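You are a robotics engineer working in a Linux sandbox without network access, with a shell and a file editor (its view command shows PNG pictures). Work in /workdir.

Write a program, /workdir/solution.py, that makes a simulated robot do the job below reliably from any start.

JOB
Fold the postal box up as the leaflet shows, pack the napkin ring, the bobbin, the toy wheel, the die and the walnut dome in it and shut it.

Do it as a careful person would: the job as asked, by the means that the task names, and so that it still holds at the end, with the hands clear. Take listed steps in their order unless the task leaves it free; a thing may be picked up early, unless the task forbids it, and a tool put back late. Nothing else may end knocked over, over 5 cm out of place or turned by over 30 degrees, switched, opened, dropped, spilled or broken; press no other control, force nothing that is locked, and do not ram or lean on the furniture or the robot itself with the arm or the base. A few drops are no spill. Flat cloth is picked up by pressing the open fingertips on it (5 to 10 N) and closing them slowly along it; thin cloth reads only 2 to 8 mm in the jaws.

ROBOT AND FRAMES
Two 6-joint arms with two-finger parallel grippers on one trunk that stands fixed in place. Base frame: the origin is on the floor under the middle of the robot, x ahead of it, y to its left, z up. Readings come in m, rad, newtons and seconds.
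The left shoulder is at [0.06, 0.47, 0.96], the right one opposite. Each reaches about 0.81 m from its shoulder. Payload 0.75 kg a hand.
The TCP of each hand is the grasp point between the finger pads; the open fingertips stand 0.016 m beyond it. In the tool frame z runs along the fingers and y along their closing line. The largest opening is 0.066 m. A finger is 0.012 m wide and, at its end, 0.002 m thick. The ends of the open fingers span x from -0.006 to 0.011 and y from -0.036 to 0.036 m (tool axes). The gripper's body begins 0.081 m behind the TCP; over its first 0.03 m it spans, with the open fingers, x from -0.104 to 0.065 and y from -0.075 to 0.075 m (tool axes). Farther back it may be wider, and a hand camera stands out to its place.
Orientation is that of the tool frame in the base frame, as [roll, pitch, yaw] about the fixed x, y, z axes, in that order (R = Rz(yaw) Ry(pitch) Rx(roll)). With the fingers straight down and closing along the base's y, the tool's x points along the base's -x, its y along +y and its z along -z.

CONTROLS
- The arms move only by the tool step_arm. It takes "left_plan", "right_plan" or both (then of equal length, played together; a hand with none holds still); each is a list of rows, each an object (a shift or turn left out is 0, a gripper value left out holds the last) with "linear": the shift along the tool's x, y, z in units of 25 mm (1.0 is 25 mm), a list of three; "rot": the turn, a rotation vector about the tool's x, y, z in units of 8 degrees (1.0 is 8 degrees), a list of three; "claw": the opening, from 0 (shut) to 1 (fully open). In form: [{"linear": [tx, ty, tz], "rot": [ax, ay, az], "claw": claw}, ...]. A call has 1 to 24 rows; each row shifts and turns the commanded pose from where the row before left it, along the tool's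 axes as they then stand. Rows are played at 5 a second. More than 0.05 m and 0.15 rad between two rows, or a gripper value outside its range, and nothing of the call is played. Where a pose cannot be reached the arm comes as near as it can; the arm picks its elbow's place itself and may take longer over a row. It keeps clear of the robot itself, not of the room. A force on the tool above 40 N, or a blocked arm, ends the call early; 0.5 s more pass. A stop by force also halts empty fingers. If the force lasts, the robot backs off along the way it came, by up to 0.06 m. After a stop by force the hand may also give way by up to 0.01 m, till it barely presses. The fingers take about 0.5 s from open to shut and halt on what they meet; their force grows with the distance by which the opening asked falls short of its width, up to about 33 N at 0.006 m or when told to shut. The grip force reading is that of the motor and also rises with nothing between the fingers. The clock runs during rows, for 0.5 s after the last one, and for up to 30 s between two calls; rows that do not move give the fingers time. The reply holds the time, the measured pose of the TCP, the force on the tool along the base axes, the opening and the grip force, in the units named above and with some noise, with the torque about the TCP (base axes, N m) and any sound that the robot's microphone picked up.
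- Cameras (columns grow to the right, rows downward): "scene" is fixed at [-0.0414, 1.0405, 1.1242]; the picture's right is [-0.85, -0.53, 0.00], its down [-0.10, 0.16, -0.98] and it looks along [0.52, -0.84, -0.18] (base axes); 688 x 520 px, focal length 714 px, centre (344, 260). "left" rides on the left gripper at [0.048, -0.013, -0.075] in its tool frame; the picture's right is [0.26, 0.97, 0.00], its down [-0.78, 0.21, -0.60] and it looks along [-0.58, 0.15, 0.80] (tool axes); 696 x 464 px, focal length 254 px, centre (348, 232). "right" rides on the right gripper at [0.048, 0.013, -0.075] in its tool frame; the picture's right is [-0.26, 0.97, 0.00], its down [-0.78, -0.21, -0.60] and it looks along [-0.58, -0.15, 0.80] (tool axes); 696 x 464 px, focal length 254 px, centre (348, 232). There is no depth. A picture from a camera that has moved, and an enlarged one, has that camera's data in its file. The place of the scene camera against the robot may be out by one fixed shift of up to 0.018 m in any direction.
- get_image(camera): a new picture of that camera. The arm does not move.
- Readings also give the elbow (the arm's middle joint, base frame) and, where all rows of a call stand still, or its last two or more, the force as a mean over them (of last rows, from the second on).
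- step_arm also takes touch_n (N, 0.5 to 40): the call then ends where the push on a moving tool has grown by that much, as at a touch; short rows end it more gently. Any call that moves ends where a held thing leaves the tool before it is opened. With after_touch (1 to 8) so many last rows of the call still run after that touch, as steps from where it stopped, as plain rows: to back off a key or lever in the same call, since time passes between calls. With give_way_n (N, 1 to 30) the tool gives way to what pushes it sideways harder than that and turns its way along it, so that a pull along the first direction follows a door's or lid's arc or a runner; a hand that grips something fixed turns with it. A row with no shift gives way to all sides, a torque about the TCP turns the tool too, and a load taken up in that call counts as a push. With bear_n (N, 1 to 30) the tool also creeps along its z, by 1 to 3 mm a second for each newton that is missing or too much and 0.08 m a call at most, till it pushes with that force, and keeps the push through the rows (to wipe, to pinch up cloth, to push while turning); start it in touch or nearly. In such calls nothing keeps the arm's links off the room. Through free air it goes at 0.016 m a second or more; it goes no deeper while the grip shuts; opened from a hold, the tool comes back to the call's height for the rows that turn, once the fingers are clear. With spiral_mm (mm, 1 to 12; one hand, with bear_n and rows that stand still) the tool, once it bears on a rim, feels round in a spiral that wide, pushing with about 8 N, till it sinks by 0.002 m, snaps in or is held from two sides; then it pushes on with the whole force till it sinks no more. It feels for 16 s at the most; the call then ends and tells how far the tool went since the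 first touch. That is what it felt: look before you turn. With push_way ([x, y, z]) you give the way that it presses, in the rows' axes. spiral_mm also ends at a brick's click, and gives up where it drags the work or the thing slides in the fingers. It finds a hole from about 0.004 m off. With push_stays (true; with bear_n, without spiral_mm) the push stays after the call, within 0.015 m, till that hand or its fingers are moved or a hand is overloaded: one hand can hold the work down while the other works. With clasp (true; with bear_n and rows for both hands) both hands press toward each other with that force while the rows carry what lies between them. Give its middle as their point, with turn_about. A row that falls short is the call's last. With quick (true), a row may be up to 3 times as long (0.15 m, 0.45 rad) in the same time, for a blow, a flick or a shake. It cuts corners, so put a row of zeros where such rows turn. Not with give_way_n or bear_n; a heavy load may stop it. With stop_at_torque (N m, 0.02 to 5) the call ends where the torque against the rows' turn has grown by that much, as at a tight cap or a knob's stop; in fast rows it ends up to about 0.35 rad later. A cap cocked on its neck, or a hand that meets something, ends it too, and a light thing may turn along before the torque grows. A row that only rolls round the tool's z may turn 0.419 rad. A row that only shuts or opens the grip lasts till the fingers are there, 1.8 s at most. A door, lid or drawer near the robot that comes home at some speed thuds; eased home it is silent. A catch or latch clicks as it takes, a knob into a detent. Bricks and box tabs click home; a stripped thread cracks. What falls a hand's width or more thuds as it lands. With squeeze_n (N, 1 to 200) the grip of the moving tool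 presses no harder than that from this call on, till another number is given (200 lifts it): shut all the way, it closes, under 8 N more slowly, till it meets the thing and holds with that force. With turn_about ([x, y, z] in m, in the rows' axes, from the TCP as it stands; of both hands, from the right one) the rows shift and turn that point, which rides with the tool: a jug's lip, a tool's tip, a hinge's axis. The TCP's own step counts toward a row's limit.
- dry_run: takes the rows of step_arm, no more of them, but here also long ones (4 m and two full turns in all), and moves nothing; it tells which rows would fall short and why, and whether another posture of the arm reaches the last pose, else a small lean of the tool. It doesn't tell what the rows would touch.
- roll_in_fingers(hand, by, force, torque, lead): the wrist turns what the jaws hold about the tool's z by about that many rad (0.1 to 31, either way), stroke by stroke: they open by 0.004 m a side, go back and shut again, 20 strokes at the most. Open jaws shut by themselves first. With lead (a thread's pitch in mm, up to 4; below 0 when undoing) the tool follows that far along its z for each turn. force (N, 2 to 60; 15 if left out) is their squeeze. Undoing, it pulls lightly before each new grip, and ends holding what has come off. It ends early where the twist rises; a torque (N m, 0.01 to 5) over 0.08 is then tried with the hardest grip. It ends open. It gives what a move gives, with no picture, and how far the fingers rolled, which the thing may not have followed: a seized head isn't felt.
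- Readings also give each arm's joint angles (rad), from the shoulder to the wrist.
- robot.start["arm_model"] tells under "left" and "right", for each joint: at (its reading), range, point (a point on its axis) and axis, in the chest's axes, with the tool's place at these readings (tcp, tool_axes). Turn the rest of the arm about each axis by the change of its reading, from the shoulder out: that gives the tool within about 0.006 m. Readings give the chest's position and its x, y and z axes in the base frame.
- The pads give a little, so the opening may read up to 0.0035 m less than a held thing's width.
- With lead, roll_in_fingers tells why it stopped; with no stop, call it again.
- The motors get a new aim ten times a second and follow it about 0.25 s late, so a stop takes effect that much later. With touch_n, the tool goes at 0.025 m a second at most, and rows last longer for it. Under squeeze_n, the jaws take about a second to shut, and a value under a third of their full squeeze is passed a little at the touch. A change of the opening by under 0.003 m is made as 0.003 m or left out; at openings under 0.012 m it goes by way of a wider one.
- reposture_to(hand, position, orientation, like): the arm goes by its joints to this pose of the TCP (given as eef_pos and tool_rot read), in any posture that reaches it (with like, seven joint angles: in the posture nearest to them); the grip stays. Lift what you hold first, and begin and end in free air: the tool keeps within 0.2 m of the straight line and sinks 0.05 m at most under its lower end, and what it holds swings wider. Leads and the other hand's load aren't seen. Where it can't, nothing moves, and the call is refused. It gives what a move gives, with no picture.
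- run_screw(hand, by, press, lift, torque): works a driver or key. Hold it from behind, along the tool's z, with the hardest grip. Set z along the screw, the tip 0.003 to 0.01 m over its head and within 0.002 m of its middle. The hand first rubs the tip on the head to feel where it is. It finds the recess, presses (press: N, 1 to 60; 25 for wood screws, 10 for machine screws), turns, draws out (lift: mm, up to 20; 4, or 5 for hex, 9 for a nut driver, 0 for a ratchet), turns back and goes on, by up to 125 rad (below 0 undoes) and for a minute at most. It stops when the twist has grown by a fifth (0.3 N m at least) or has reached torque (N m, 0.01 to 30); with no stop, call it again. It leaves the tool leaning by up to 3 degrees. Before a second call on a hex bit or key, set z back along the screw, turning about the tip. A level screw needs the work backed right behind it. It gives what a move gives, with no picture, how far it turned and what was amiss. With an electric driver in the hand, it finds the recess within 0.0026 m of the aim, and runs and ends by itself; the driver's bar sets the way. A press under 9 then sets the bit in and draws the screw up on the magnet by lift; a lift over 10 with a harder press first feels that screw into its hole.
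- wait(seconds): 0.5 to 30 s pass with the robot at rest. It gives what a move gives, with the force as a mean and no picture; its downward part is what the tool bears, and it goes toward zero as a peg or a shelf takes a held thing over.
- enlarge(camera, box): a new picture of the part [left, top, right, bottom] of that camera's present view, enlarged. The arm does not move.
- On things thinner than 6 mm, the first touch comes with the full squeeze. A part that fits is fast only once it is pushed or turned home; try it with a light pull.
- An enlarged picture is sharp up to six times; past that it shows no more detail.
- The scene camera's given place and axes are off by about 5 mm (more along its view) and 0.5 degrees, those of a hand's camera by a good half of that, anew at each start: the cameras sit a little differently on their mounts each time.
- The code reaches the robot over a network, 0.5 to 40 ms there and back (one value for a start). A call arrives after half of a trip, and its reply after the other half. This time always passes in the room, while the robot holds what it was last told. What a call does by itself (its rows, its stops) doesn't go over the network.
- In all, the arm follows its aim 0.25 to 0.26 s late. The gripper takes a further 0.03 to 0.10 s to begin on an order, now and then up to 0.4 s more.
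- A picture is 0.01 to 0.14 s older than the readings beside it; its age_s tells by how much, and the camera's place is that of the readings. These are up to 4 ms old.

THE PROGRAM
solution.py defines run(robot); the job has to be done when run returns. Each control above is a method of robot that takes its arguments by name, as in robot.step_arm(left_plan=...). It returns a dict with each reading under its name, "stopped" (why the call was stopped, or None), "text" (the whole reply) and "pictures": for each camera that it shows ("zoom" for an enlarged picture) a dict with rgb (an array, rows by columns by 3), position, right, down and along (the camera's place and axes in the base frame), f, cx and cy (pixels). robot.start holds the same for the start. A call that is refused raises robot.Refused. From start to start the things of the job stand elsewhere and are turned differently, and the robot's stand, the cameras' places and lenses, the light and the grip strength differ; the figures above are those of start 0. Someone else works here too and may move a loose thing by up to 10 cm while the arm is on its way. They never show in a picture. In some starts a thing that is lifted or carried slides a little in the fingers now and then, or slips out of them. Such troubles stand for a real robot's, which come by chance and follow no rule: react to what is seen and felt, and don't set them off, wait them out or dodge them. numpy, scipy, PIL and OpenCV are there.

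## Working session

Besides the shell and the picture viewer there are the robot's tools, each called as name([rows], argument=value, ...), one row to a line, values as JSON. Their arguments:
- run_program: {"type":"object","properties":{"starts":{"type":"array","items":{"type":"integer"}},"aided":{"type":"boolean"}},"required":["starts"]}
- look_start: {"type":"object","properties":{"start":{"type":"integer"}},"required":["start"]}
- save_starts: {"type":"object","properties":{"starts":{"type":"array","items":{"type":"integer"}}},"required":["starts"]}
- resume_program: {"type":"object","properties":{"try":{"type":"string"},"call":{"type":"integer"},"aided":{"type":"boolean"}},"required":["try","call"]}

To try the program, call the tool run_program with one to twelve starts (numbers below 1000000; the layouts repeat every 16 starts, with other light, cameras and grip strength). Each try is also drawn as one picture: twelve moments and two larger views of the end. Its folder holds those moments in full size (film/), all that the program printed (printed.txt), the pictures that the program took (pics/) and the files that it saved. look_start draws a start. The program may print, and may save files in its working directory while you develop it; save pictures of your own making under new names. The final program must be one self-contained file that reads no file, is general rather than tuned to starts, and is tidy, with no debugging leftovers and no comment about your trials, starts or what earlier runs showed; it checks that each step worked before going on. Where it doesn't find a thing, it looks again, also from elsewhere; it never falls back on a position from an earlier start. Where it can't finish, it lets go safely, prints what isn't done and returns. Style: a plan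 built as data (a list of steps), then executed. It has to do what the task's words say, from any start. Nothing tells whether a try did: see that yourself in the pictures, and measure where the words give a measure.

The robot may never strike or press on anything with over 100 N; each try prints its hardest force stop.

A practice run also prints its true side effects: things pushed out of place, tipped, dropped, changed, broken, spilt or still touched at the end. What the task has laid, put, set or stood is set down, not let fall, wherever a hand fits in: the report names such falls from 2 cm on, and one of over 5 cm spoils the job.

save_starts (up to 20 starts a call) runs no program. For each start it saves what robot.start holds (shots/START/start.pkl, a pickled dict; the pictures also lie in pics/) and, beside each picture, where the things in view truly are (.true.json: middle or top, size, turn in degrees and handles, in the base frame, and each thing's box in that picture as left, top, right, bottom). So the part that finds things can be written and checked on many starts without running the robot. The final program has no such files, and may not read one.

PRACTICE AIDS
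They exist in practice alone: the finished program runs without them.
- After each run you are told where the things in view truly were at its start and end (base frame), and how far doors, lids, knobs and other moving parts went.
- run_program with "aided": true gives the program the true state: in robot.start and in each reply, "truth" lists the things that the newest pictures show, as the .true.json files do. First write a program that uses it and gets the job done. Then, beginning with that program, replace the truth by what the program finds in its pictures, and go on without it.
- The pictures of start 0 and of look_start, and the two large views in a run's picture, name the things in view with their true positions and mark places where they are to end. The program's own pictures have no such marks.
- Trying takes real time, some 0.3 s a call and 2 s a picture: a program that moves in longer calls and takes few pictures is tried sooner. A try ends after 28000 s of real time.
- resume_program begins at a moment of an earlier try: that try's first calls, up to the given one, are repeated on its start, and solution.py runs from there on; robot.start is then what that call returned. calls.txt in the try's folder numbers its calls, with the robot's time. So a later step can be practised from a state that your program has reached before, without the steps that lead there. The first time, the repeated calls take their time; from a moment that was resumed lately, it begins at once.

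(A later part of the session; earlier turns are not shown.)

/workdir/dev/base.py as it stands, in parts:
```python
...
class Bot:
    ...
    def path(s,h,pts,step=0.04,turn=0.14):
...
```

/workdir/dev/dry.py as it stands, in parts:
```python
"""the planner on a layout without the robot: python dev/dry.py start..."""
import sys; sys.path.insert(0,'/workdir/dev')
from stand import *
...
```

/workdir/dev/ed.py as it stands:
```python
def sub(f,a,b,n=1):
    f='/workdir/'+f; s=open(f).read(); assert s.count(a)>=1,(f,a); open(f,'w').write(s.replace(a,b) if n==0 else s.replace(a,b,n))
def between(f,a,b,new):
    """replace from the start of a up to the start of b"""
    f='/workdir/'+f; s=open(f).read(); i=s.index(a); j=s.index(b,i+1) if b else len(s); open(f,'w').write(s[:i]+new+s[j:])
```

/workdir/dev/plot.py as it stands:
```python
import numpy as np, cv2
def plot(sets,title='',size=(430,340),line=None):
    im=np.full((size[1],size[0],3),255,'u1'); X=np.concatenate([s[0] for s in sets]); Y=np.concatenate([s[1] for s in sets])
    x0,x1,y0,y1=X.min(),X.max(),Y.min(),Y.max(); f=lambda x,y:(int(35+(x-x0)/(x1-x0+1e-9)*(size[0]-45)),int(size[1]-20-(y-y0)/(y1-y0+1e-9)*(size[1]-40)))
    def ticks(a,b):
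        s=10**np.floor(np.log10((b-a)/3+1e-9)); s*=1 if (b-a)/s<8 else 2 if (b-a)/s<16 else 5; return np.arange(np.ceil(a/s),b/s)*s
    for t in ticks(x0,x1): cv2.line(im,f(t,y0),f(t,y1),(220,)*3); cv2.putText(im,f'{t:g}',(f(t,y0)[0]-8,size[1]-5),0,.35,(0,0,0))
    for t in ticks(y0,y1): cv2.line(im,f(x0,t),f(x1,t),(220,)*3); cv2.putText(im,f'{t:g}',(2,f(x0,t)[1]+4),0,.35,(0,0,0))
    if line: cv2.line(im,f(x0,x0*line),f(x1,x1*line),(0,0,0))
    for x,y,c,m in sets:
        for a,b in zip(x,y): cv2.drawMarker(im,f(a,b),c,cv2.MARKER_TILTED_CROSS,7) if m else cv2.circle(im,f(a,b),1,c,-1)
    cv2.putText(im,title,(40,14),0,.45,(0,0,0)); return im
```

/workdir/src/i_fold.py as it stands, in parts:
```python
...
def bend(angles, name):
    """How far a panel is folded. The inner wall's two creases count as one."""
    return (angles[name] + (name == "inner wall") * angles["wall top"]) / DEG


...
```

```bash
cd /workdir; cat src/k_items.py src/l_plan.py src/m_run.py
```

```text
# ---------------------------------------------------------------- carrying the things

GRIPS = {"napkin ring": (15, 7), "bobbin": (28, 10), "toy wheel": (12, 5), "die": (17, 7),
         "walnut dome": (10, 3)}                                # height of the hold and the tips' way past it, mm
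LEANS = (0, 12, -12, 24, -24, 34, -34, 42, -42, 49, -49)
YAWS = np.arange(0, 360, 15) * DEG


def holding(name, at, lean, yaws, floor=TABLE):
    """Tool poses that hold a thing standing at a place, closing along each of the yaws."""
    R = box_frame(np.outer(yaws, UP))[1] @ axes(-UP, X_) @ turn(Y_ * lean * DEG)
    height, past = np.array(GRIPS[name]) * MM
    return np.asarray(at)[..., None, :2] @ np.eye(2, 3) + UP * (floor + height) + R @ (UP * past - TIP), R


def hovering(p, R):
    """Where the tool waits over a hold, with the thing in its camera's sight."""
    return p + UP * 0.04 - R[..., 2] * 0.025


def hold_scores(world, hand, name, at, lean, yaws, opening, floor=TABLE, card=True):
    """How well a hand can hold a thing at a place, at each yaw; 1 is ample."""
    p, R = holding(name, at, lean, yaws, floor)
    p, R = np.stack([p, hovering(p, R)], 1), np.stack([R, R], 1)
    q = world.arms[hand].joints_for(p, R)
    score = np.minimum(joint_margin(q) / 0.12, 1.3)
    i = np.flatnonzero(score > 0)
    if len(i):
        solids = world.obstacles(hand, but=name, arms=False, thick=HALF * card)
        gaps = [distance(placed(BODY, p[i], R[i]), solids) / 0.02, distance(fingers_at(p[i], R[i], opening), solids) / 0.006,
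                (distance(link_points(hand, q[i], p[i], R[i]), solids) - 0.035) / 0.02,
                (placed(CORNERS, p[i], R[i])[..., 2] - TABLE) / 0.02]
        score[i] = np.min([score[i], *(gap.min((1, 2)) for gap in gaps)], 0)
    return score - (lean / 75) ** 2


def pick_yaws(world, name):
    """The ways in which the fingers may close on a thing, and what each costs. They set a die square by themselves."""
    if name != "die":
        return YAWS, 0
    askew = np.tile([0, 8, -8, 16, -16], 4)
    return world.items[name][2] + (np.repeat(range(0, 360, 90), 5) + askew) * DEG, (askew / 28) ** 2


def picks(world, name, card=True):
    """The scores and yaws of each hand and lean that can pick a thing up."""
    found, (yaws, cost) = {}, pick_yaws(world, name)
    for hand, lean in product(HANDS, LEANS):
        opening = min(OPEN, ITEMS[name][0] * MM + 0.022)
        score = hold_scores(world, hand, name, world.items[name], lean, yaws, opening, card=card) - cost
        if score.max() > 0:
            found[hand, lean] = score, yaws
    return found


def transport(world, name, options, to, floor=TABLE):
    """The best (score, hand, lean, yaw at the thing, yaw at the place) to bring a thing to a place."""
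    best = (0, None)
    for (hand, lean), (first, yaws) in options.items():
        if first.max() > best[0]:
            second = hold_scores(world, hand, name, to, lean, YAWS, ITEMS[name][0] * MM + 0.008, floor)
            arm = world.arms[hand]
            qa, qb = (np.nan_to_num(arm.joints_for(*holding(name, at, lean, y)))
                      for at, y in ((world.items[name], yaws), (to, YAWS)))
            far = 0.1 * np.abs(qa[:, None] - qb).max(2) + 0.02 * np.abs(qa - arm.goal).max(1)[:, None]
            score = np.minimum(first[:, None], second) / (1 + far)
            i, j = np.unravel_index(score.argmax(), score.shape)
            if score[i, j] > best[0]:
                best = score[i, j], hand, lean, yaws[i], YAWS[j]
    return best if best[1] else None


def carry(world, name, to, slot=None):
    """Bring a thing to a place on the table, or to a slot in the box. If that fails, it is set down where it was."""
    width, floor = ITEMS[name][0] * MM, TABLE + 2 * HALF * (slot is not None)
    choice = transport(world, name, picks(world, name), to, floor)
    if choice is None:
        raise Failed(f"no hand can bring the {name} there")
    _, hand, lean, yaw, last_yaw = choice
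    arm, was, low = world.arms[hand], world.items[name].copy(), 0.0

    def pose(at, yaw, level_of, up=0.0):
        p, R = holding(name, at, lean, [yaw], level_of)
        return p[0] + UP * (up + low), R[0]

    def set_down(at, yaw, level_of):
        arm.move([pose(at, yaw, level_of, 12 * MM)], free=True)
        arm.move([pose(at, yaw, level_of, -MM)], step=3 * MM)
        arm.load = None
        arm.grip(min(OPEN, arm.width + 0.009), squeeze_n=200)
        world.items[name] = np.r_[at[:2], yaw]
        if world.boxed(at):
            world.packed[name] = world.items.pop(name)
        p, R = pose(at, yaw, level_of)
        arm.move([(p + UP * 0.035, R), (hovering(p, R), R)], step=10 * MM)
        note(world, arm, "left " + name, 2)

    world.rest(arm.other.hand)
    p, R = pose(was, yaw, TABLE)
    world.travel(hand, (hovering(p, R), R, OPEN))
    spot(world, hand, name)
    at = world.items[name]
    if np.linalg.norm((at - was)[:2]) > 15 * MM:
        raise Moved(f"the {name} has moved")
    if name == "die":
        askew = wrap(4 * (at[2] - yaw)) / 4
        yaw += askew - np.clip(askew, -16 * DEG, 16 * DEG)
    arm.move([(*pose(at, yaw, TABLE, 0.03), min(OPEN, width + 0.022))], free=True)
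    arm.move([pose(at, yaw, TABLE)], free=True)
    arm.grip(0, squeeze_n=18)
    note(world, arm, "took " + name, 2)
    if not width - 14 * MM < arm.width < width + 6 * MM:
        raise Failed(f"the {name} is not in the fingers")
    low, arm.load = arm.pose()[0][2] - pose(at, yaw, TABLE)[0][2], (name, arm.width)
    try:
        world.ferry(hand, name, pose(at, yaw, TABLE), pose(to, last_yaw, TABLE), 0.05 * (slot is not None))
        if slot is not None:
            heading = world.place[2]
            world.look(hand, held=[body + arm.tip() * UP - UP * (TABLE + GRIPS[name][0] * MM) for body in item_bodies(name, arm.tip())])
            to, last_yaw = world.to_base((np.r_[slot, 0], np.eye(3)))[0], last_yaw + world.place[2] - heading
        set_down(to, last_yaw, floor)
    except Failed:
        if name in world.items:
            world.items[name] = np.r_[arm.tip()[:2], 0]
        if arm.load:
            arm.opening, (p, R) = 0.0, arm.pose()
            arm.move([(p * [1, 1, 0] + UP * pose(at, yaw, TABLE, 0.053)[0][2], R)])
            world.ferry(hand, name, raised(arm.pose(), -0.053), pose(at, yaw, TABLE), 0)
            set_down(at, yaw, TABLE)
        raise
    return hand


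class Pack:
    """Set a thing down in the box. The things stand like the five on a die, so the fingers fit between them."""

    tries, panels = 5, ()
    SLOTS = {"napkin ring": (-38, -34), "bobbin": (-3, 0), "toy wheel": (-38, 34), "die": (32, -34), "walnut dome": (32, 34)}

    def __init__(self, name):
        self.name, self.what, self.slot = name, f"pack the {name}", np.array(self.SLOTS[name]) * MM
        self.known = {}

    def done(self, world):
        return self.name in world.packed

    def result(self, angles):
        return angles

    def ways(self, angles):
        before = list(self.SLOTS.items())[:list(ITEMS).index(self.name)]
        walls, ways = panel_solids(angles, 2.5 * MM), []
        others = walls + [item_solid(name, np.array(slot) * MM, HALF) for name, slot in before]
        for lean in LEANS:
            for pose in zip(*holding(self.name, self.slot, lean, YAWS[::2], HALF), [(ITEMS[self.name][0] + 8) * MM] * 12):
                ways.append(Way([raised(pose, 0.06), pose], (lean / 70) ** 2, [(*self.slot, 0)], lean=lean))
        return [way for way in ways if way.room(walls) > 6 * MM and way.room((), others) > MM]

    def fetching(self, world, angles, places):
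        """For each hand and lean, how well the thing can be picked up with the box at each place."""
        (t, B), walls, scores = box_frame(places), panel_solids(angles, HALF), {}
        near = np.flatnonzero(np.linalg.norm(places[:, :2] - world.items[self.name][:2], axis=1) < 0.34)
        for key, (score, yaws) in picks(world, self.name, card=False).items():
            best = np.argsort(-score)[:8]
            p, R = holding(self.name, world.items[self.name], key[1], yaws[best])
            pts = np.concatenate([placed(CORNERS, p, R), fingers_at(p, R, OPEN)[:, FINGER_CORNERS]], 1)
            gaps = distance((pts[:, None] - t[near, None]) @ B[near], walls).min(2)
            scores[key] = np.full(len(places), score.max())
            scores[key][near] = np.minimum(score[best, None], gaps / 0.02 - 0.3).max(0)
        return scores

    def scores(self, world, ways, angles, places):
        """How well the thing can be packed with the box at each place: in one go, or by taking it anew on the way."""
        def put():
            return {(hand, lean): np.max([fitness(way, hand, places, world, world.fixed) for way in ways if way.lean == lean], 0)
                    for hand in HANDS for lean in {way.lean for way in ways}}

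        puts = remembered(self.known, (places,), put)
        takes = remembered(self.known, (places, *world.items.values()), lambda: self.fetching(world, angles, places))
        none = [np.full(len(places), -1.0)]
        anew = np.minimum(np.max([*takes.values(), *none], 0), np.max([puts[key] for key in puts if abs(key[1]) < 30] + none, 0))
        return np.max([np.minimum(takes[key], puts[key]) for key in takes if key in puts] + [anew * 0.6], 0)

    def do(self, world, way, planner):
        others = [world.point_in_box(np.r_[at[:2], 0])[:2] for at in world.packed.values()] + [(1, 1)]
        slots = np.array([self.SLOTS[self.name], *self.SLOTS.values(), *product(range(-50, 41, 5), range(-45, 46, 5))]) * MM
        slot = slots[np.minimum(cKDTree(others).query(slots)[0], 0.044).argmax()]
        to = world.to_base((np.r_[slot, 0], np.eye(3)))[0]
        if (transport(world, self.name, picks(world, self.name), to, TABLE + 2 * HALF) or [0])[0] < ENOUGH / 2:
            planner.bring_nearer(self.name, to)
        carry(world, self.name, to, slot)


# ---------------------------------------------------------------- where the box has to lie for each step

ENOUGH = 0.15                                                   # the least score at which a way is taken


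def fitness(way, hand, places, world, solids):
    """How well a hand can go a way with the box at each place; 1 is ample room in the joints and all round."""
    t, B = box_frame(places)
    fit = np.full(len(places), -1.0)
    wrists = placed(way.p - 0.2 * way.R[..., 2], t, B) - shoulder(hand)
    i = np.flatnonzero((wrists ** 2).sum(2).max(1) < 0.602 ** 2)
    if len(i):
        p, R = placed(way.p, t[i], B[i]), B[i, None] @ way.R
        q = inverse(hand, p, R)
        fit[i] = np.minimum(joint_margin(q) / 0.12, -distance(placed(way.support, t[i], B[i]), [world.table]).max(1) / 0.012)
        p, R, q, i = (part[fit[i] > 0] for part in (p, R, q, i))
    if len(i):
        gaps = np.minimum(distance(placed(way.outline, t[i], B[i]), solids).min(1),
                          distance(link_points(hand, q, p, R), solids).min((1, 2)) - 0.035)
        fit[i] = np.minimum(fit[i], gaps / 0.015)
    return np.minimum(fit, 1.3) - way.cost


def best_ways(ways, places, world, solids):
    """For each place the best score, and the numbers of that way, of its hand and of the other hand's ways."""
    front = int(level(world.place[2]) @ (shoulder("right") - shoulder("left")) > 0)
    best, choice, known = np.full(len(places), -1.0), np.zeros((len(places), 4), int), {}
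    for k in np.argsort([way.cost for way in ways]):
        way = ways[k]
        if not all(len(suit) for _, suit in way.helpers):
            continue
        for h in {None: (0, 1), "left": (0,), "right": (1,), "front": (front,), "back": (1 - front,)}[way.role]:
            i = np.flatnonzero(best < 1.3 - way.cost)
            score, picked = fitness(way, HANDS[h], places[i], world, solids), np.tile([k, h, 0, 0], (len(i), 1))
            for n, (holders, suit) in enumerate(way.helpers):
                if (h, n) not in known:
                    known[h, n] = np.array([fitness(other, HANDS[1 - h], places, world, solids) for other in holders])
                scores = known[h, n][suit][:, i]
                score, picked[:, 2 + n] = np.minimum(score, scores.max(0)) + 0.01 * score, suit[scores.argmax(0)]
            better = score > best[i]
            best[i[better]], choice[i[better]] = score[better], picked[better]
    return best, choice


def chosen(ways, choice):
    way = ways[choice[0]]
    way.hand, way.holders = HANDS[choice[1]], [holders[k] for (holders, _), k in zip(way.helpers, choice[2:])]
    for holder in way.holders:
        holder.hand = HANDS[1 - choice[1]]
    return way


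def card_points(angles):
    """Points along the card's cut edges and over its panels, box frame."""
    frames = panel_frames(angles)
    grid = np.array(list(product(np.arange(-320, 180, 30), np.arange(-120, 121, 30)))) * MM
    return np.vstack([edge_points(angles, slice(None, None, 6))[0]] + [
        grid[inside(PANELS[name]["poly"], grid)] @ R[:, :2].T + t for name, (R, t) in frames.items()])


def lying(stages, places, world):
    """How well the card lies at each place, at all these angles: clear of what stands round it, its base on the table."""
    t, B = box_frame(places)
    base = np.c_[PANELS["base"]["poly"], np.zeros(4)]
    pts = np.unique(np.vstack([card_points(angles) for angles in stages]).round(4), axis=0)
    return np.minimum(distance(placed(pts, t, B), world.fixed).min(1) / 0.012,
                      -distance(placed(base, t, B), [world.table]).max(1) / 0.01)


def stages_of(step, angles):
    """The card's angles before a step, half way and after it."""
    after = step.result(angles)
    return [angles, {name: (angles[name] + after[name]) / 2 for name in angles}, after]


def low_points(angles, ways=()):
    """Where the card and the hands come as low as the things stand, box frame."""
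    pts = np.vstack([card_points(angles), *(way.outline for way in ways)])
    return pts[pts[:, 2] < 0.042]


class Planner:
    """Chooses a place of the box for each step, gets it there, and clears the things out of its way."""

    def __init__(self, world):
        self.world, self.known, self.tables, self.reaches = world, {}, {}, {}
        self.passed_on, self.failed = set(), []
        centre, axes_of, half, _ = world.table

        def grid(margin, *steps):
            spans = (np.arange(margin - size, size - margin, step) for size, step in zip(half, steps))
            return centre[:2] + np.array(list(product(*spans))) @ axes_of[:2, :2].T

        square = np.arctan2(*axes_of[1::-1, 0])
        square += np.pi * (abs(wrap(square - world.place[2])) > np.pi / 2)
        headings = {round(wrap(square + a * DEG - world.place[2]) / (4 * DEG)) for a in (-10, 0, 10)} | {0}
        places = np.array([(*spot, world.place[2] + k * 4 * DEG) for spot in grid(0.08, 0.02, 0.012) for k in headings])
        near = np.min([np.linalg.norm(places[:, :2] - shoulder(hand)[:2], axis=1) for hand in HANDS], 0) < 0.7
< truncated lines 294-328 >
...n np.unique(choice[:, 0]):
            pts, i = ways[k].outline[ways[k].outline[:, 2] < 0.042, :2], choice[:, 0] == k
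            gaps[i] = np.minimum(gaps[i], cKDTree(pts).query(at[i, :, :2])[0])
        return gaps

    def route(self, steps, stuck=()):
        """For each step a place of the box, the way that suits there, the card's angles and the cost."""
        world, places, names = self.world, np.vstack([self.world.place, self.places]), list(self.world.items)
        moved = np.array(list(product((0, 1), repeat=len(names))), bool).reshape(2 ** len(names), -1)
        value = (0.4 * moved.sum(1) ** 2 + moved @ [50 * (name in stuck) for name in names])[:, None]
        last = np.zeros(1, int)
        angles, stages, stay, loaded = world.angles, [], True, bool(world.packed)
        for step in steps:
            key = step, *(at.tobytes() for at in world.items.values() if isinstance(step, Pack))
            if key not in self.tables:
                self.tables[key] = angles, *self.scores(step, angles, self.places)
            planned, ways, score, choice = self.tables[key]
            here = self.scores(step, planned if stages else angles, places[:1], 0.5) if stay else (ways, [-1], choice[:1])
            score, choice, stay = np.r_[here[1], score], np.vstack([here[2], choice]), here[1][0] > ENOUGH
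            i = np.flatnonzero(score >= min(ENOUGH, score.max()))
            cost = np.where(score[i] > ENOUGH, (1.3 - np.minimum(score[i], 1.3)) ** 3, 20)
            gaps = np.vstack([self.room_left(w, choice[k], angles, places[k], names) + slack
                              for w, k, slack in ((here[0], i[i == 0], 0.008), (ways, i[i > 0], 0))])
            apart = np.linalg.norm(places[last, None, :2] - places[i, :2], axis=2)
            spin = np.abs(wrap(places[last, None, 2] - places[i, 2]))
            moving = np.where(spin <= 1.8 * apart, 0.8 + 2 * apart + spin, 30) * (last[:, None] != i) * (1 + loaded)
            total = value[:, :, None].astype("f4") + moving.astype("f4")
            value = total.min(1) + cost + 40 * (~moved @ (gaps < 0.04).T)
            stages.append((i, total.argmin(1), cost, (here[0], ways), choice, angles))
            angles, last = step.result(angles), i
            if isinstance(step, Pack):
                moved, loaded = moved | (np.array(names) == step.name), True
        (subset, k), route = np.unravel_index(value.argmin(), value.shape), []
        for i, before, cost, ways, choice, angles in stages[::-1]:
            route.insert(0, (places[i[k]], ways[int(i[k] > 0)], choice[i[k]], angles, cost[k]))
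            k = before[subset, k]
        return route

    def taken(self, route):
        """The table's ground that the card and the low parts of the hands need along a route."""
        last = self.world.place
        pts = [placed(low_points(self.world.angles), *box_frame(last))]
        for place, ways, choice, angles, _ in route:
            pts.append(placed(low_points(angles, [ways[choice[0]]]), *box_frame(place)))
            between = np.linspace(last, place, int(np.linalg.norm((place - last)[:2]) / 0.03) + 2)[1:-1]
            pts += list(placed(low_points(angles), *box_frame(between)))
            last = place
        return cKDTree(np.vstack(pts)[:, :2])

    def reach(self, hand, lean):
        """How well a hand, at a lean, can hold a thing on each spot of the bare table."""
        if (hand, lean) not in self.reaches:
            p, R = holding("walnut dome", self.spots, lean, YAWS)
            score = np.minimum(joint_margin(inverse(hand, p, R)[..., None, :]) / 0.12, 1.3)
            i, j = np.nonzero(score > 0)
            score[i, j] = np.minimum(score[i, j], distance(placed(CORNERS, p[i, j], R[j]), self.world.fixed).min(1) / 0.02)
            self.reaches[hand, lean] = score.max(1) - (lean / 75) ** 2
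        return self.reaches[hand, lean]

    def free_spots(self, name, ground):
        others = np.array([at[:2] for other, at in self.world.items.items() if other != name] + [(9, 9)])
        return (np.linalg.norm(self.spots[:, None] - others, axis=2).min(1) > 0.068) & (ground.query(self.spots)[0] > 0.048)

    def stand(self, name, merit, onward):
        """Stand a thing on the spot of the highest merit that it can be brought to and taken on from."""
        world, best = self.world, (0, None)
        options, was = picks(world, name), world.items[name]
        can = np.max([np.minimum(score.max(), self.reach(*key)) for key, (score, _) in options.items()] + [0 * merit], 0)
        merit = np.where((can > 0) & (merit > 0), merit + np.minimum(can, 0.6), 0) - np.linalg.norm(self.spots - was[:2], axis=1)
        for k in np.argsort(-merit)[:40]:
            choice = merit[k] > 0 and best[0] < 0.5 and transport(world, name, options, self.spots[k])
            if choice:
                world.items[name] = np.r_[self.spots[k], choice[4]]
                best = max(best, (min(choice[0], onward()), k), key=lambda option: option[0])
                world.items[name] = was
        return best[1] is not None and carry(world, name, self.spots[best[1]])

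    def park(self, name, route, packing):
        """Stand a thing off a route's ground, best where it is handy for packing, or else where the other hand can take it."""
        def easily():
            now = max((score.max() - abs(lean) / 150 for (_, lean), (score, _) in picks(self.world, name).items()), default=0)
            return max(now / 5, min(now, self.scores(packing[0], packing[1][3], packing[1][0][None])[1][0]))

        ground = self.taken(route)
        keys, free = list(product(HANDS, LEANS)), self.free_spots(name, ground)
        handy = np.max([self.reach(*key) - abs(key[1]) / 100 for key in keys], 0) * free
        if self.stand(name, handy, easily):
            return True
        if name in self.passed_on:
            return False
        self.passed_on.add(name)
        tried = picks(self.world, name)
        onward = np.max([np.minimum(self.reach(*key), np.minimum(self.reach(*key), handy).max())
                         for key in keys if key not in tried] + [0 * handy], 0)
        return self.stand(name, onward * self.free_spots(name, self.taken([])), easily)

    def bring_nearer(self, name, to):
        """Stand a thing where a hand can take it on to a place in the box."""
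        def onward():
            return (transport(world, name, picks(world, name), to, floor) or [0])[0]

        world, floor = self.world, TABLE + 2 * HALF
        merit = np.max([np.minimum(self.reach(hand, lean), hold_scores(
            world, hand, name, to, lean, YAWS, ITEMS[name][0] * MM + 0.008, floor).max()) for hand, lean in product(HANDS, LEANS)], 0)
        self.stand(name, merit * self.free_spots(name, self.taken([])), onward)

    def drag(self, to):
        """Press both fingertips on the card and slide it to a place, or as far that way as one hand can."""
        world, ways = self.world, []
        start, walls = world.place.copy(), panel_solids(world.angles, 5 * MM)
        held = [item_solid(name, np.r_[world.point_in_box(np.r_[at[:2], 0])[:2]], HALF) for name, at in world.packed.items()]
        spots = [(u, v) for u in (0, 35, -35) for v in (0, 35, -35)]
        spots += [(-180, 0), (-240, 0)] * (bend(world.angles, "back wall") < 3)
        for (u, v), yaw, lean, opening in product(spots, range(0, 360, 45), (0, 15, -15, 30, -30, 42, -42), (56, 8)):
            if opening > 8 or held:
                R = axes(-UP, level(yaw * DEG)) @ turn(Y_ * lean * DEG)
                at = np.array([u, v, 1.5 + 4.8 * abs(sin(lean))]) * MM
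                pose = at - R @ TIP, R, opening * MM
                tips = [at * [1, 1, 0] + s * R[:, 1] * opening * MM / 2 for s in (1, -1)]
                way = Way([raised(pose, 0.06), pose], (lean / 60) ** 2 + np.hypot(u + 40, v) / 900 + (opening < 56) / 4, tips)
                if way.room(walls, walls + held) > 0:
                    ways.append(way)
        across = world.table[1][:2, 1]
        sideways = np.r_[across * ((to - start)[:2] @ across), 0]
        for corner in (to, start + sideways, to - sideways):
            path = np.linspace(start, corner, 7)
            lies = lying([world.angles], path, world)
            if lies.min() > min(lies[0], lies[-1], 0.6) - 0.2 and np.linalg.norm((corner - start)[:2]) > 0.01:
                break
        else:
            path = np.linspace(start, to, 7)
        solids = world.fixed + [item_solid(*item) for item in world.items.items()]
        scores = np.array([[np.minimum.accumulate(fitness(way, hand, path, world, solids)) for hand in HANDS] for way in ways])
        if not ways or scores[..., 1].max() <= ENOUGH:
            raise Failed("no hand can slide the box")
        merit = np.where(scores > ENOUGH, scores + np.arange(7), -1)[..., 1:]
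        k, h, far = np.unravel_index(merit.argmax(), merit.shape)
        self.slide(ways[k], world.arms[HANDS[h]], path[far + 1])

    def slide(self, way, arm, end):
        world, start = self.world, self.world.place.copy()
        world.rest(HANDS[arm.hand == "left"])
        world.travel(arm.hand, world.to_base(way.pose(0)))
        world.look(arm.hand)
        if np.linalg.norm((world.place - start)[:2]) > 0.025:
            return
        start = world.place.copy()
        pose = world.to_base(way.pose(1))
        arm.move([raised(pose, 10 * MM)], step=12 * MM, free=True)
        arm.move([pose], step=4 * MM, rest=0)
        arm.bear(pose, 12)
        first, length = arm.tip(), np.linalg.norm((end - start)[:2])
        pull = np.r_[unit((end - start)[:2]), 0] * 4
        for part in np.array_split(np.linspace(start, end, int(length / 0.01) + 5)[1:], int(length / 0.06) + 1):
            arm.press([(t + B @ way.p[1], B @ way.R[1]) for t, B in zip(*box_frame(part))], 12, step=14 * MM, shove=pull)
            note(world, arm, "drag")
        share = (arm.tip() - first)[:2] @ (end - start)[:2] / length ** 2
        p, R = arm.pose()
        arm.move([(p + UP * 0.015, R), (p + UP * 0.08, R, OPEN)], step=15 * MM)
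        world.shift(start + (end - start) * np.clip(share, 0, 1.1))
        world.disturbed(4 * MM + 0.05 * length, 3 * DEG)
        world.inspect(arm.hand)

    def prepare(self, steps):
        """Make the first of these steps possible, and give the way to do it."""
        world, stuck = self.world, set()
        for _ in range(16):
            route = self.route(steps, stuck)
            place, ways, choice, _, cost = route[0]
            report(world, route)
            if cost > 10:
                raise Failed("there is no place for the box where the hands can do this")
            now, moving = self.taken(route[:1]), (place != world.place).any()
            in_way = [name for name, at in world.items.items() if now.query(at[:2])[0] < 0.03 + 0.008 * moving
                      and name not in stuck and (moving or not isinstance(steps[0], Pack))]
            if in_way:
                in_way.sort(key=lambda name: -max((score.max() for score, _ in picks(world, name).values()), default=0))
                packing = {step.name: (step, stage) for step, stage in zip(steps, route) if isinstance(step, Pack)}
                stuck = set() if any(self.park(name, route, packing[name]) for name in in_way) else stuck | set(in_way)
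            elif moving:
                self.drag(place)
            else:
                return chosen(ways, choice)
        raise Failed("the box could not be brought into place")


# ---------------------------------------------------------------- the job

def make_plan():
    plan = [Fold(f"{side} side", *angles) for side in ("right", "left") for angles in ((24, 30), (55, 68), (84, 89, True))]
    plan += [Ear(f"{side} {end} ear") for end in ("front", "back") for side in ("right", "left")]
    plan += [Fold("inner wall", 16, 21), Fold("inner wall", 45, 62), Fold("inner wall", 72, 84, True), Lock()]
    plan += [Fold(f"{side} lid wing", *angles) for side in ("right", "left") for angles in ((50, 68), (88, 94, True))]
    plan += [Fold("lid flap", 25, 54, True), Fold("lid flap", 50, 56, True)]
    return plan + [Lift(), Raise(), *map(Pack, ITEMS), Shut(), Home()]


def let_go(world):
    """After a mishap: take the weight off, open the fingers and lift the hands clear, a pinning hand last."""
    for arm in sorted(world.arms.values(), key=lambda arm: abs(arm.width - 4 * MM) < MM):
        p, R = arm.pose()
        if arm.load or arm.tip()[2] > TABLE + 0.1 and world.gaps(arm.hand, p[None], R[None], arm.width)[0] > 0.01:
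            continue
        back = unit(UP - R[:, 2])
        try:
            arm.opening = arm.width if arm.squeeze < 5 else arm.opening
            arm.move([(p + UP * 4 * MM, R)])
            arm.grip(min(OPEN, arm.width + 0.014 * (arm.squeeze > 2)), squeeze_n=200)
            arm.move([(p + back * 0.03, R), (p + back * 0.05 + UP * 0.035, R)], step=12 * MM)
        except (Failed, world.robot.Refused):
            with suppress(Failed, world.robot.Refused):
                arm.grip(min(OPEN, arm.width + 0.014 * (arm.squeeze > 2)), squeeze_n=200)
                arm.swing(arm.q - [0, 0.2, 0, 0, 0, 0])


def take_stock(world, step):
    """Find out anew how the box and the things lie."""
    let_go(world)
    world.disturbed(15 * MM, 6 * DEG)
    near, far = sorted(HANDS, key=lambda hand: np.linalg.norm(world.arms[hand].tip()[:2] - world.place[:2]))
    world.rest(far)
    world.inspect(near, step.panels)
    if world.items:
        find_items(world, list(world.items))


def carry_out(world, planner, steps):
    """Do the first of these steps, and try again till the pictures show it done."""
    step, tries, unsure = steps[0], 0.0, False
    while unsure or not step.done(world):
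        if tries >= step.tries + unsure:
            raise Failed(f"could not {step.what}")
        way = None
        try:
            if unsure:
                take_stock(world, step)
                unsure = False
                continue
            way = planner.prepare(steps)
            if way.role is None:
                world.rest(HANDS[way.hand == "left"])
            step.do(world, way, *[planner] * isinstance(step, Pack))
            tries += 1
        except (Failed, world.robot.Refused) as trouble:
            print(f"Trying to {step.what}: {trouble}.")
            tries, unsure = tries + getattr(trouble, "weight", 1), True
            if way and not isinstance(trouble, Moved):
                planner.distrust(step, way)


def run(robot):
    world, plan = World(robot), make_plan()
    try:
        survey(world)
        planner = Planner(world)
        while plan:
            carry_out(world, planner, plan)
            del plan[0]
        print("The box is folded, packed and shut.")
    except (Failed, robot.Refused) as trouble:
        print(f"Giving up: {trouble}. Not done: {'; '.join(step.what for step in plan)}.")
        let_go(world)
    for hand in HANDS:
        with suppress(Failed, robot.Refused):
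            world.rest(hand)
```

```bash
cd /workdir; python - <<'E'
import sys; sys.path.insert(0,'/workdir/dev')
from ed import *
sub('src/l_plan.py','''        spots += [(-180, 0), (-240, 0)] * (bend(world.angles, "back wall") < 3)
''','''        if bend(world.angles, "back wall") < 3:
            spots += [(-180, 0), (-240, 0)]
''')
E
grep -nE "\] \* \(|\) \* \(.*[<>]" src/*.py | cut -c1-200; sed -n 96,140p src/l_plan.py; cat dev/fake.py dev/dry.py
```

```text
src/c_vision.py:69:        rise = (values[:, 8:] - values[:, :-8]) * (values[:, :-8] < 75)
src/c_vision.py:162:        slope = np.c_[n, -(n * ((pts - c) @ R)[:, :2]).sum(1) / depth] * (self.pic["f"] / depth)[:, None] @ R.T
src/c_vision.py:175:        J = J[distance(sights, screens).min(1) > 0.004] * 0.3 * np.r_[[MM] * 3, [DEG] * (3 + len(free))]
src/c_vision.py:208:        drop = (values[:, :-6] - values[:, 6:]) * (values[:, :-6] > 0.1) * (profiles(self.hidden, px, n, offsets) < 0.5)
src/d_arm.py:237:        miss -= np.linalg.lstsq(J, np.eye(6)[2] * (J[2] @ miss), rcond=0.01)[0]
src/d_arm.py:249:        at = way[-1] * (1 - np.cos(np.pi * np.r_[1:n + 1, n] / n)) / 2
src/e_space.py:75:    waist, lift = q[..., 0] * (-1 if hand == "left" else 1), q[..., 1]
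src/f_world.py:132:        solids = self.fixed + (solids + [item_solid(*item) for item in self.packed.items()]) * (thick > 0)
src/f_world.py:271:        sweep = [block((-0.3, -0.08, 0), (0.1, 0.08, 0.22), B, t)] * ("lid" in free)
src/f_world.py:290:                       if all(np.linalg.norm(option[1][0] - at) > 0.1 for at in tried[-2:] * (attempt < 3))]
src/i_fold.py:107:        self.panels = ["wall top"] * (name == "inner wall") + [name]
        square = np.arctan2(*axes_of[1::-1, 0])
        square += np.pi * (abs(wrap(square - world.place[2])) > np.pi / 2)
        headings = {round(wrap(square + a * DEG - world.place[2]) / (4 * DEG)) for a in (-10, 0, 10)} | {0}
        places = np.array([(*spot, world.place[2] + k * 4 * DEG) for spot in grid(0.08, 0.02, 0.012) for k in headings])
        near = np.min([np.linalg.norm(places[:, :2] - shoulder(hand)[:2], axis=1) for hand in HANDS], 0) < 0.7
        self.places = places[near & (lying([dict.fromkeys(NAMES[1:], 90 * DEG)], places, world) > 0.5)]
        spots = grid(0.04, 0.02, 0.02)
        free = distance(np.c_[spots, np.full(len(spots), TABLE + 0.045)], world.fixed) > 0.045
        self.spots = spots[free & (np.linalg.norm(spots - world.place[:2] - 0.25 * level(square)[:2], axis=1) < 0.45)]

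    def ways(self, step, angles):
        key = step, *(round(a / (6 * DEG)) for a in angles.values())
            self.known[key] = step.ways(angles)
            for way in self.known[key]:
                way.cost += sum(0.15 for failed, R in self.failed if failed is step and np.abs(way.R[1] - R).max() < 0.08)

    def distrust(self, step, way):
        """Prefer other ways to one that has failed."""
        self.failed.append((step, way.R[1]))
        self.known, self.tables = ({key: value for key, value in kept.items() if key[0] is not step}
                                   for kept in (self.known, self.tables))

    def scores(self, step, angles, places, slack=0.0):
        """The step's ways, with the best score and the choice among them at each place."""
        ways, lies = self.ways(step, angles), lying(stages_of(step, angles), places, self.world) + slack
        score, choice = np.full(len(lies), -1.0), np.zeros((len(lies), 4), int)
        if isinstance(step, Pack):
            score = step.scores(self.world, ways, angles, places) if step.name in self.world.items else lies
        else:
            score[lies > 0], choice[lies > 0] = best_ways(ways, places[lies > 0], self.world, self.world.fixed)
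        return ways, np.minimum(score, lies), choice

    def room_left(self, ways, choice, angles, places, names):
        """How far the card and the hand stay from each of these things, at each place."""
        t, B = box_frame(places)
        at = np.einsum("kni,nij->nkj", np.array([self.world.items[name] for name in names]).reshape(-1, 1, 3) - t, B)
        gaps = cKDTree(low_points(angles)[:, :2]).query(at[..., :2])[0]
        for k in np.unique(choice[:, 0]):
            pts, i = ways[k].outline[ways[k].outline[:, 2] < 0.042, :2], choice[:, 0] == k
            gaps[i] = np.minimum(gaps[i], cKDTree(pts).query(at[i, :, :2])[0])
        return gaps

    def route(self, steps, stuck=()):
import sys,os,pickle; sys.path.insert(0,'/workdir/dev')
def fake(begin,run,call,start=14):
    class R:
        Refused=Exception
    R.start=pickle.load(open(f'/workdir/shots/{start}/start.pkl','rb'))
    os.chdir('/tmp'); so=sys.stdout; w=begin(R,run,call); sys.stdout=so; return w
"""the planner on a layout without the robot: python dev/dry.py start..."""
import sys; sys.path.insert(0,'/workdir/dev')
from stand import *
import lib, traceback
from plot import *
V=int(os.environ.get('V',0)) if (os:=__import__('os')) else 0
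EV=[]; SNAP=[]
def sd(w,p): return (np.array(p[:2])@w.table[1][:2,:2]*[1,-1]).round(2)
def snap(w,tag): SNAP.append((tag,w.place.copy(),dict(w.angles),{k:v.copy() for k,v in {**w.items,**w.packed}.items()}))
def carry(w,name,to,slot=None):
    floor=TABLE+2*HALF*(slot is not None); c=transport(w,name,picks(w,name),to,floor)
    if c is None: raise Failed('no hand can bring '+name)
    at=w.items[name]; w.items[name]=np.r_[to[:2],c[4]]
    if slot is not None: w.packed[name]=w.items.pop(name)
    EV.append(('P' if slot is not None else 'p')+name[0]+f'{c[1][0].upper()}{abs(c[2])}:{c[0]:.1f}'); V and print('   carry',name,sd(w,at),'->',sd(w,to),c[1],c[2],round(c[0],2)); snap(w,'carry '+name); return c[1]
def slide(self,way,arm,end):
    w=self.world; EV.append(f'D{np.linalg.norm((end-w.place)[:2])*100:.0f}'); V and print('   drag',sd(w,w.place),'->',sd(w,end),round(end[2]/DEG),arm.hand)
    w.shift(end+RNG.normal(size=3)*[.005,.005,.025]); snap(w,'drag')
lib.carry=carry; Planner.slide=slide; lib.report=lambda w,r:None
def run(n):
    global RNG; RNG=np.random.default_rng(n); EV.clear(); SNAP.clear(); t0=time.time()
    w=offline(n); P=Planner(w); plan=make_plan(); snap(w,'start'); low=[]
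    try:
        for k,s in enumerate(plan):
            way=P.prepare(plan[k:]); sc=P.scores(s,w.angles,w.place[None],.5)[1][0]; low.append((round(sc,2),k))
            V and print(k,s.what,way.hand,sd(w,w.place),round(w.place[2]/DEG),round(sc,2))
            EV.append(str(k)) if EV[-1:] and not EV[-1].isdigit() else 0
            if isinstance(s,Pack): s.do(w,way,P)
            w.angles=s.result(w.angles); w.shift(w.place+RNG.normal(size=3)*[.002,.002,.01])
    except Failed as e: EV.append('FAILED '+s.what+': '+str(e)); snap(w,'failed')
    print(n,f'{time.time()-t0:.0f}s',' '.join(EV),'low',[(float(a),b) for a,b in sorted(low)[:3]],flush=True)
    return w
def draw(w,name):
    tiles=[]; B=w.table[1][:2,:2]
    def px(p): s,d=(np.atleast_2d(p)[:,:2]@B*[1,-1]).T; c=w.table[0][:2]@B*[1,-1]; return np.c_[190-(s-c[0])*300,100-(d-c[1])*300].round().astype('i4')
    for tag,pl,ang,items in SNAP[:20]:
        im=np.full((230,380,3),255,'u1')
        for c,R,h,_ in [w.table]+w.fixed:
            cv2.polylines(im,[cv2.convexHull(px(c+np.array(list(product((1,-1),repeat=3)))*h@R.T))],True,(150,150,150))
        t,Bb=box_frame(pl)
        for k,(R,at) in panel_frames(ang).items(): cv2.polylines(im,[px((PANELS[k]['poly']@R[:,:2].T+at)@Bb.T+t)],True,(40,100,160))
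        for k,at in items.items(): cv2.circle(im,tuple(map(int,px(at)[0])),6,(0,0,200)); cv2.putText(im,k[0],tuple(map(int,px(at)[0]+(-4,4))),0,.35,(0,0,0))
        cv2.putText(im,tag,(3,12),0,.4,(0,0,0)); tiles.append(im)
    tiles+=[tiles[0]*0]*(-len(tiles)%4); cv2.imwrite(name,np.vstack([np.hstack(tiles[i:i+4]) for i in range(0,len(tiles),4)]))
if __name__=='__main__':
    for n in map(int,sys.argv[1:]): draw(run(n),f'/tmp/dry{n}.png')
```

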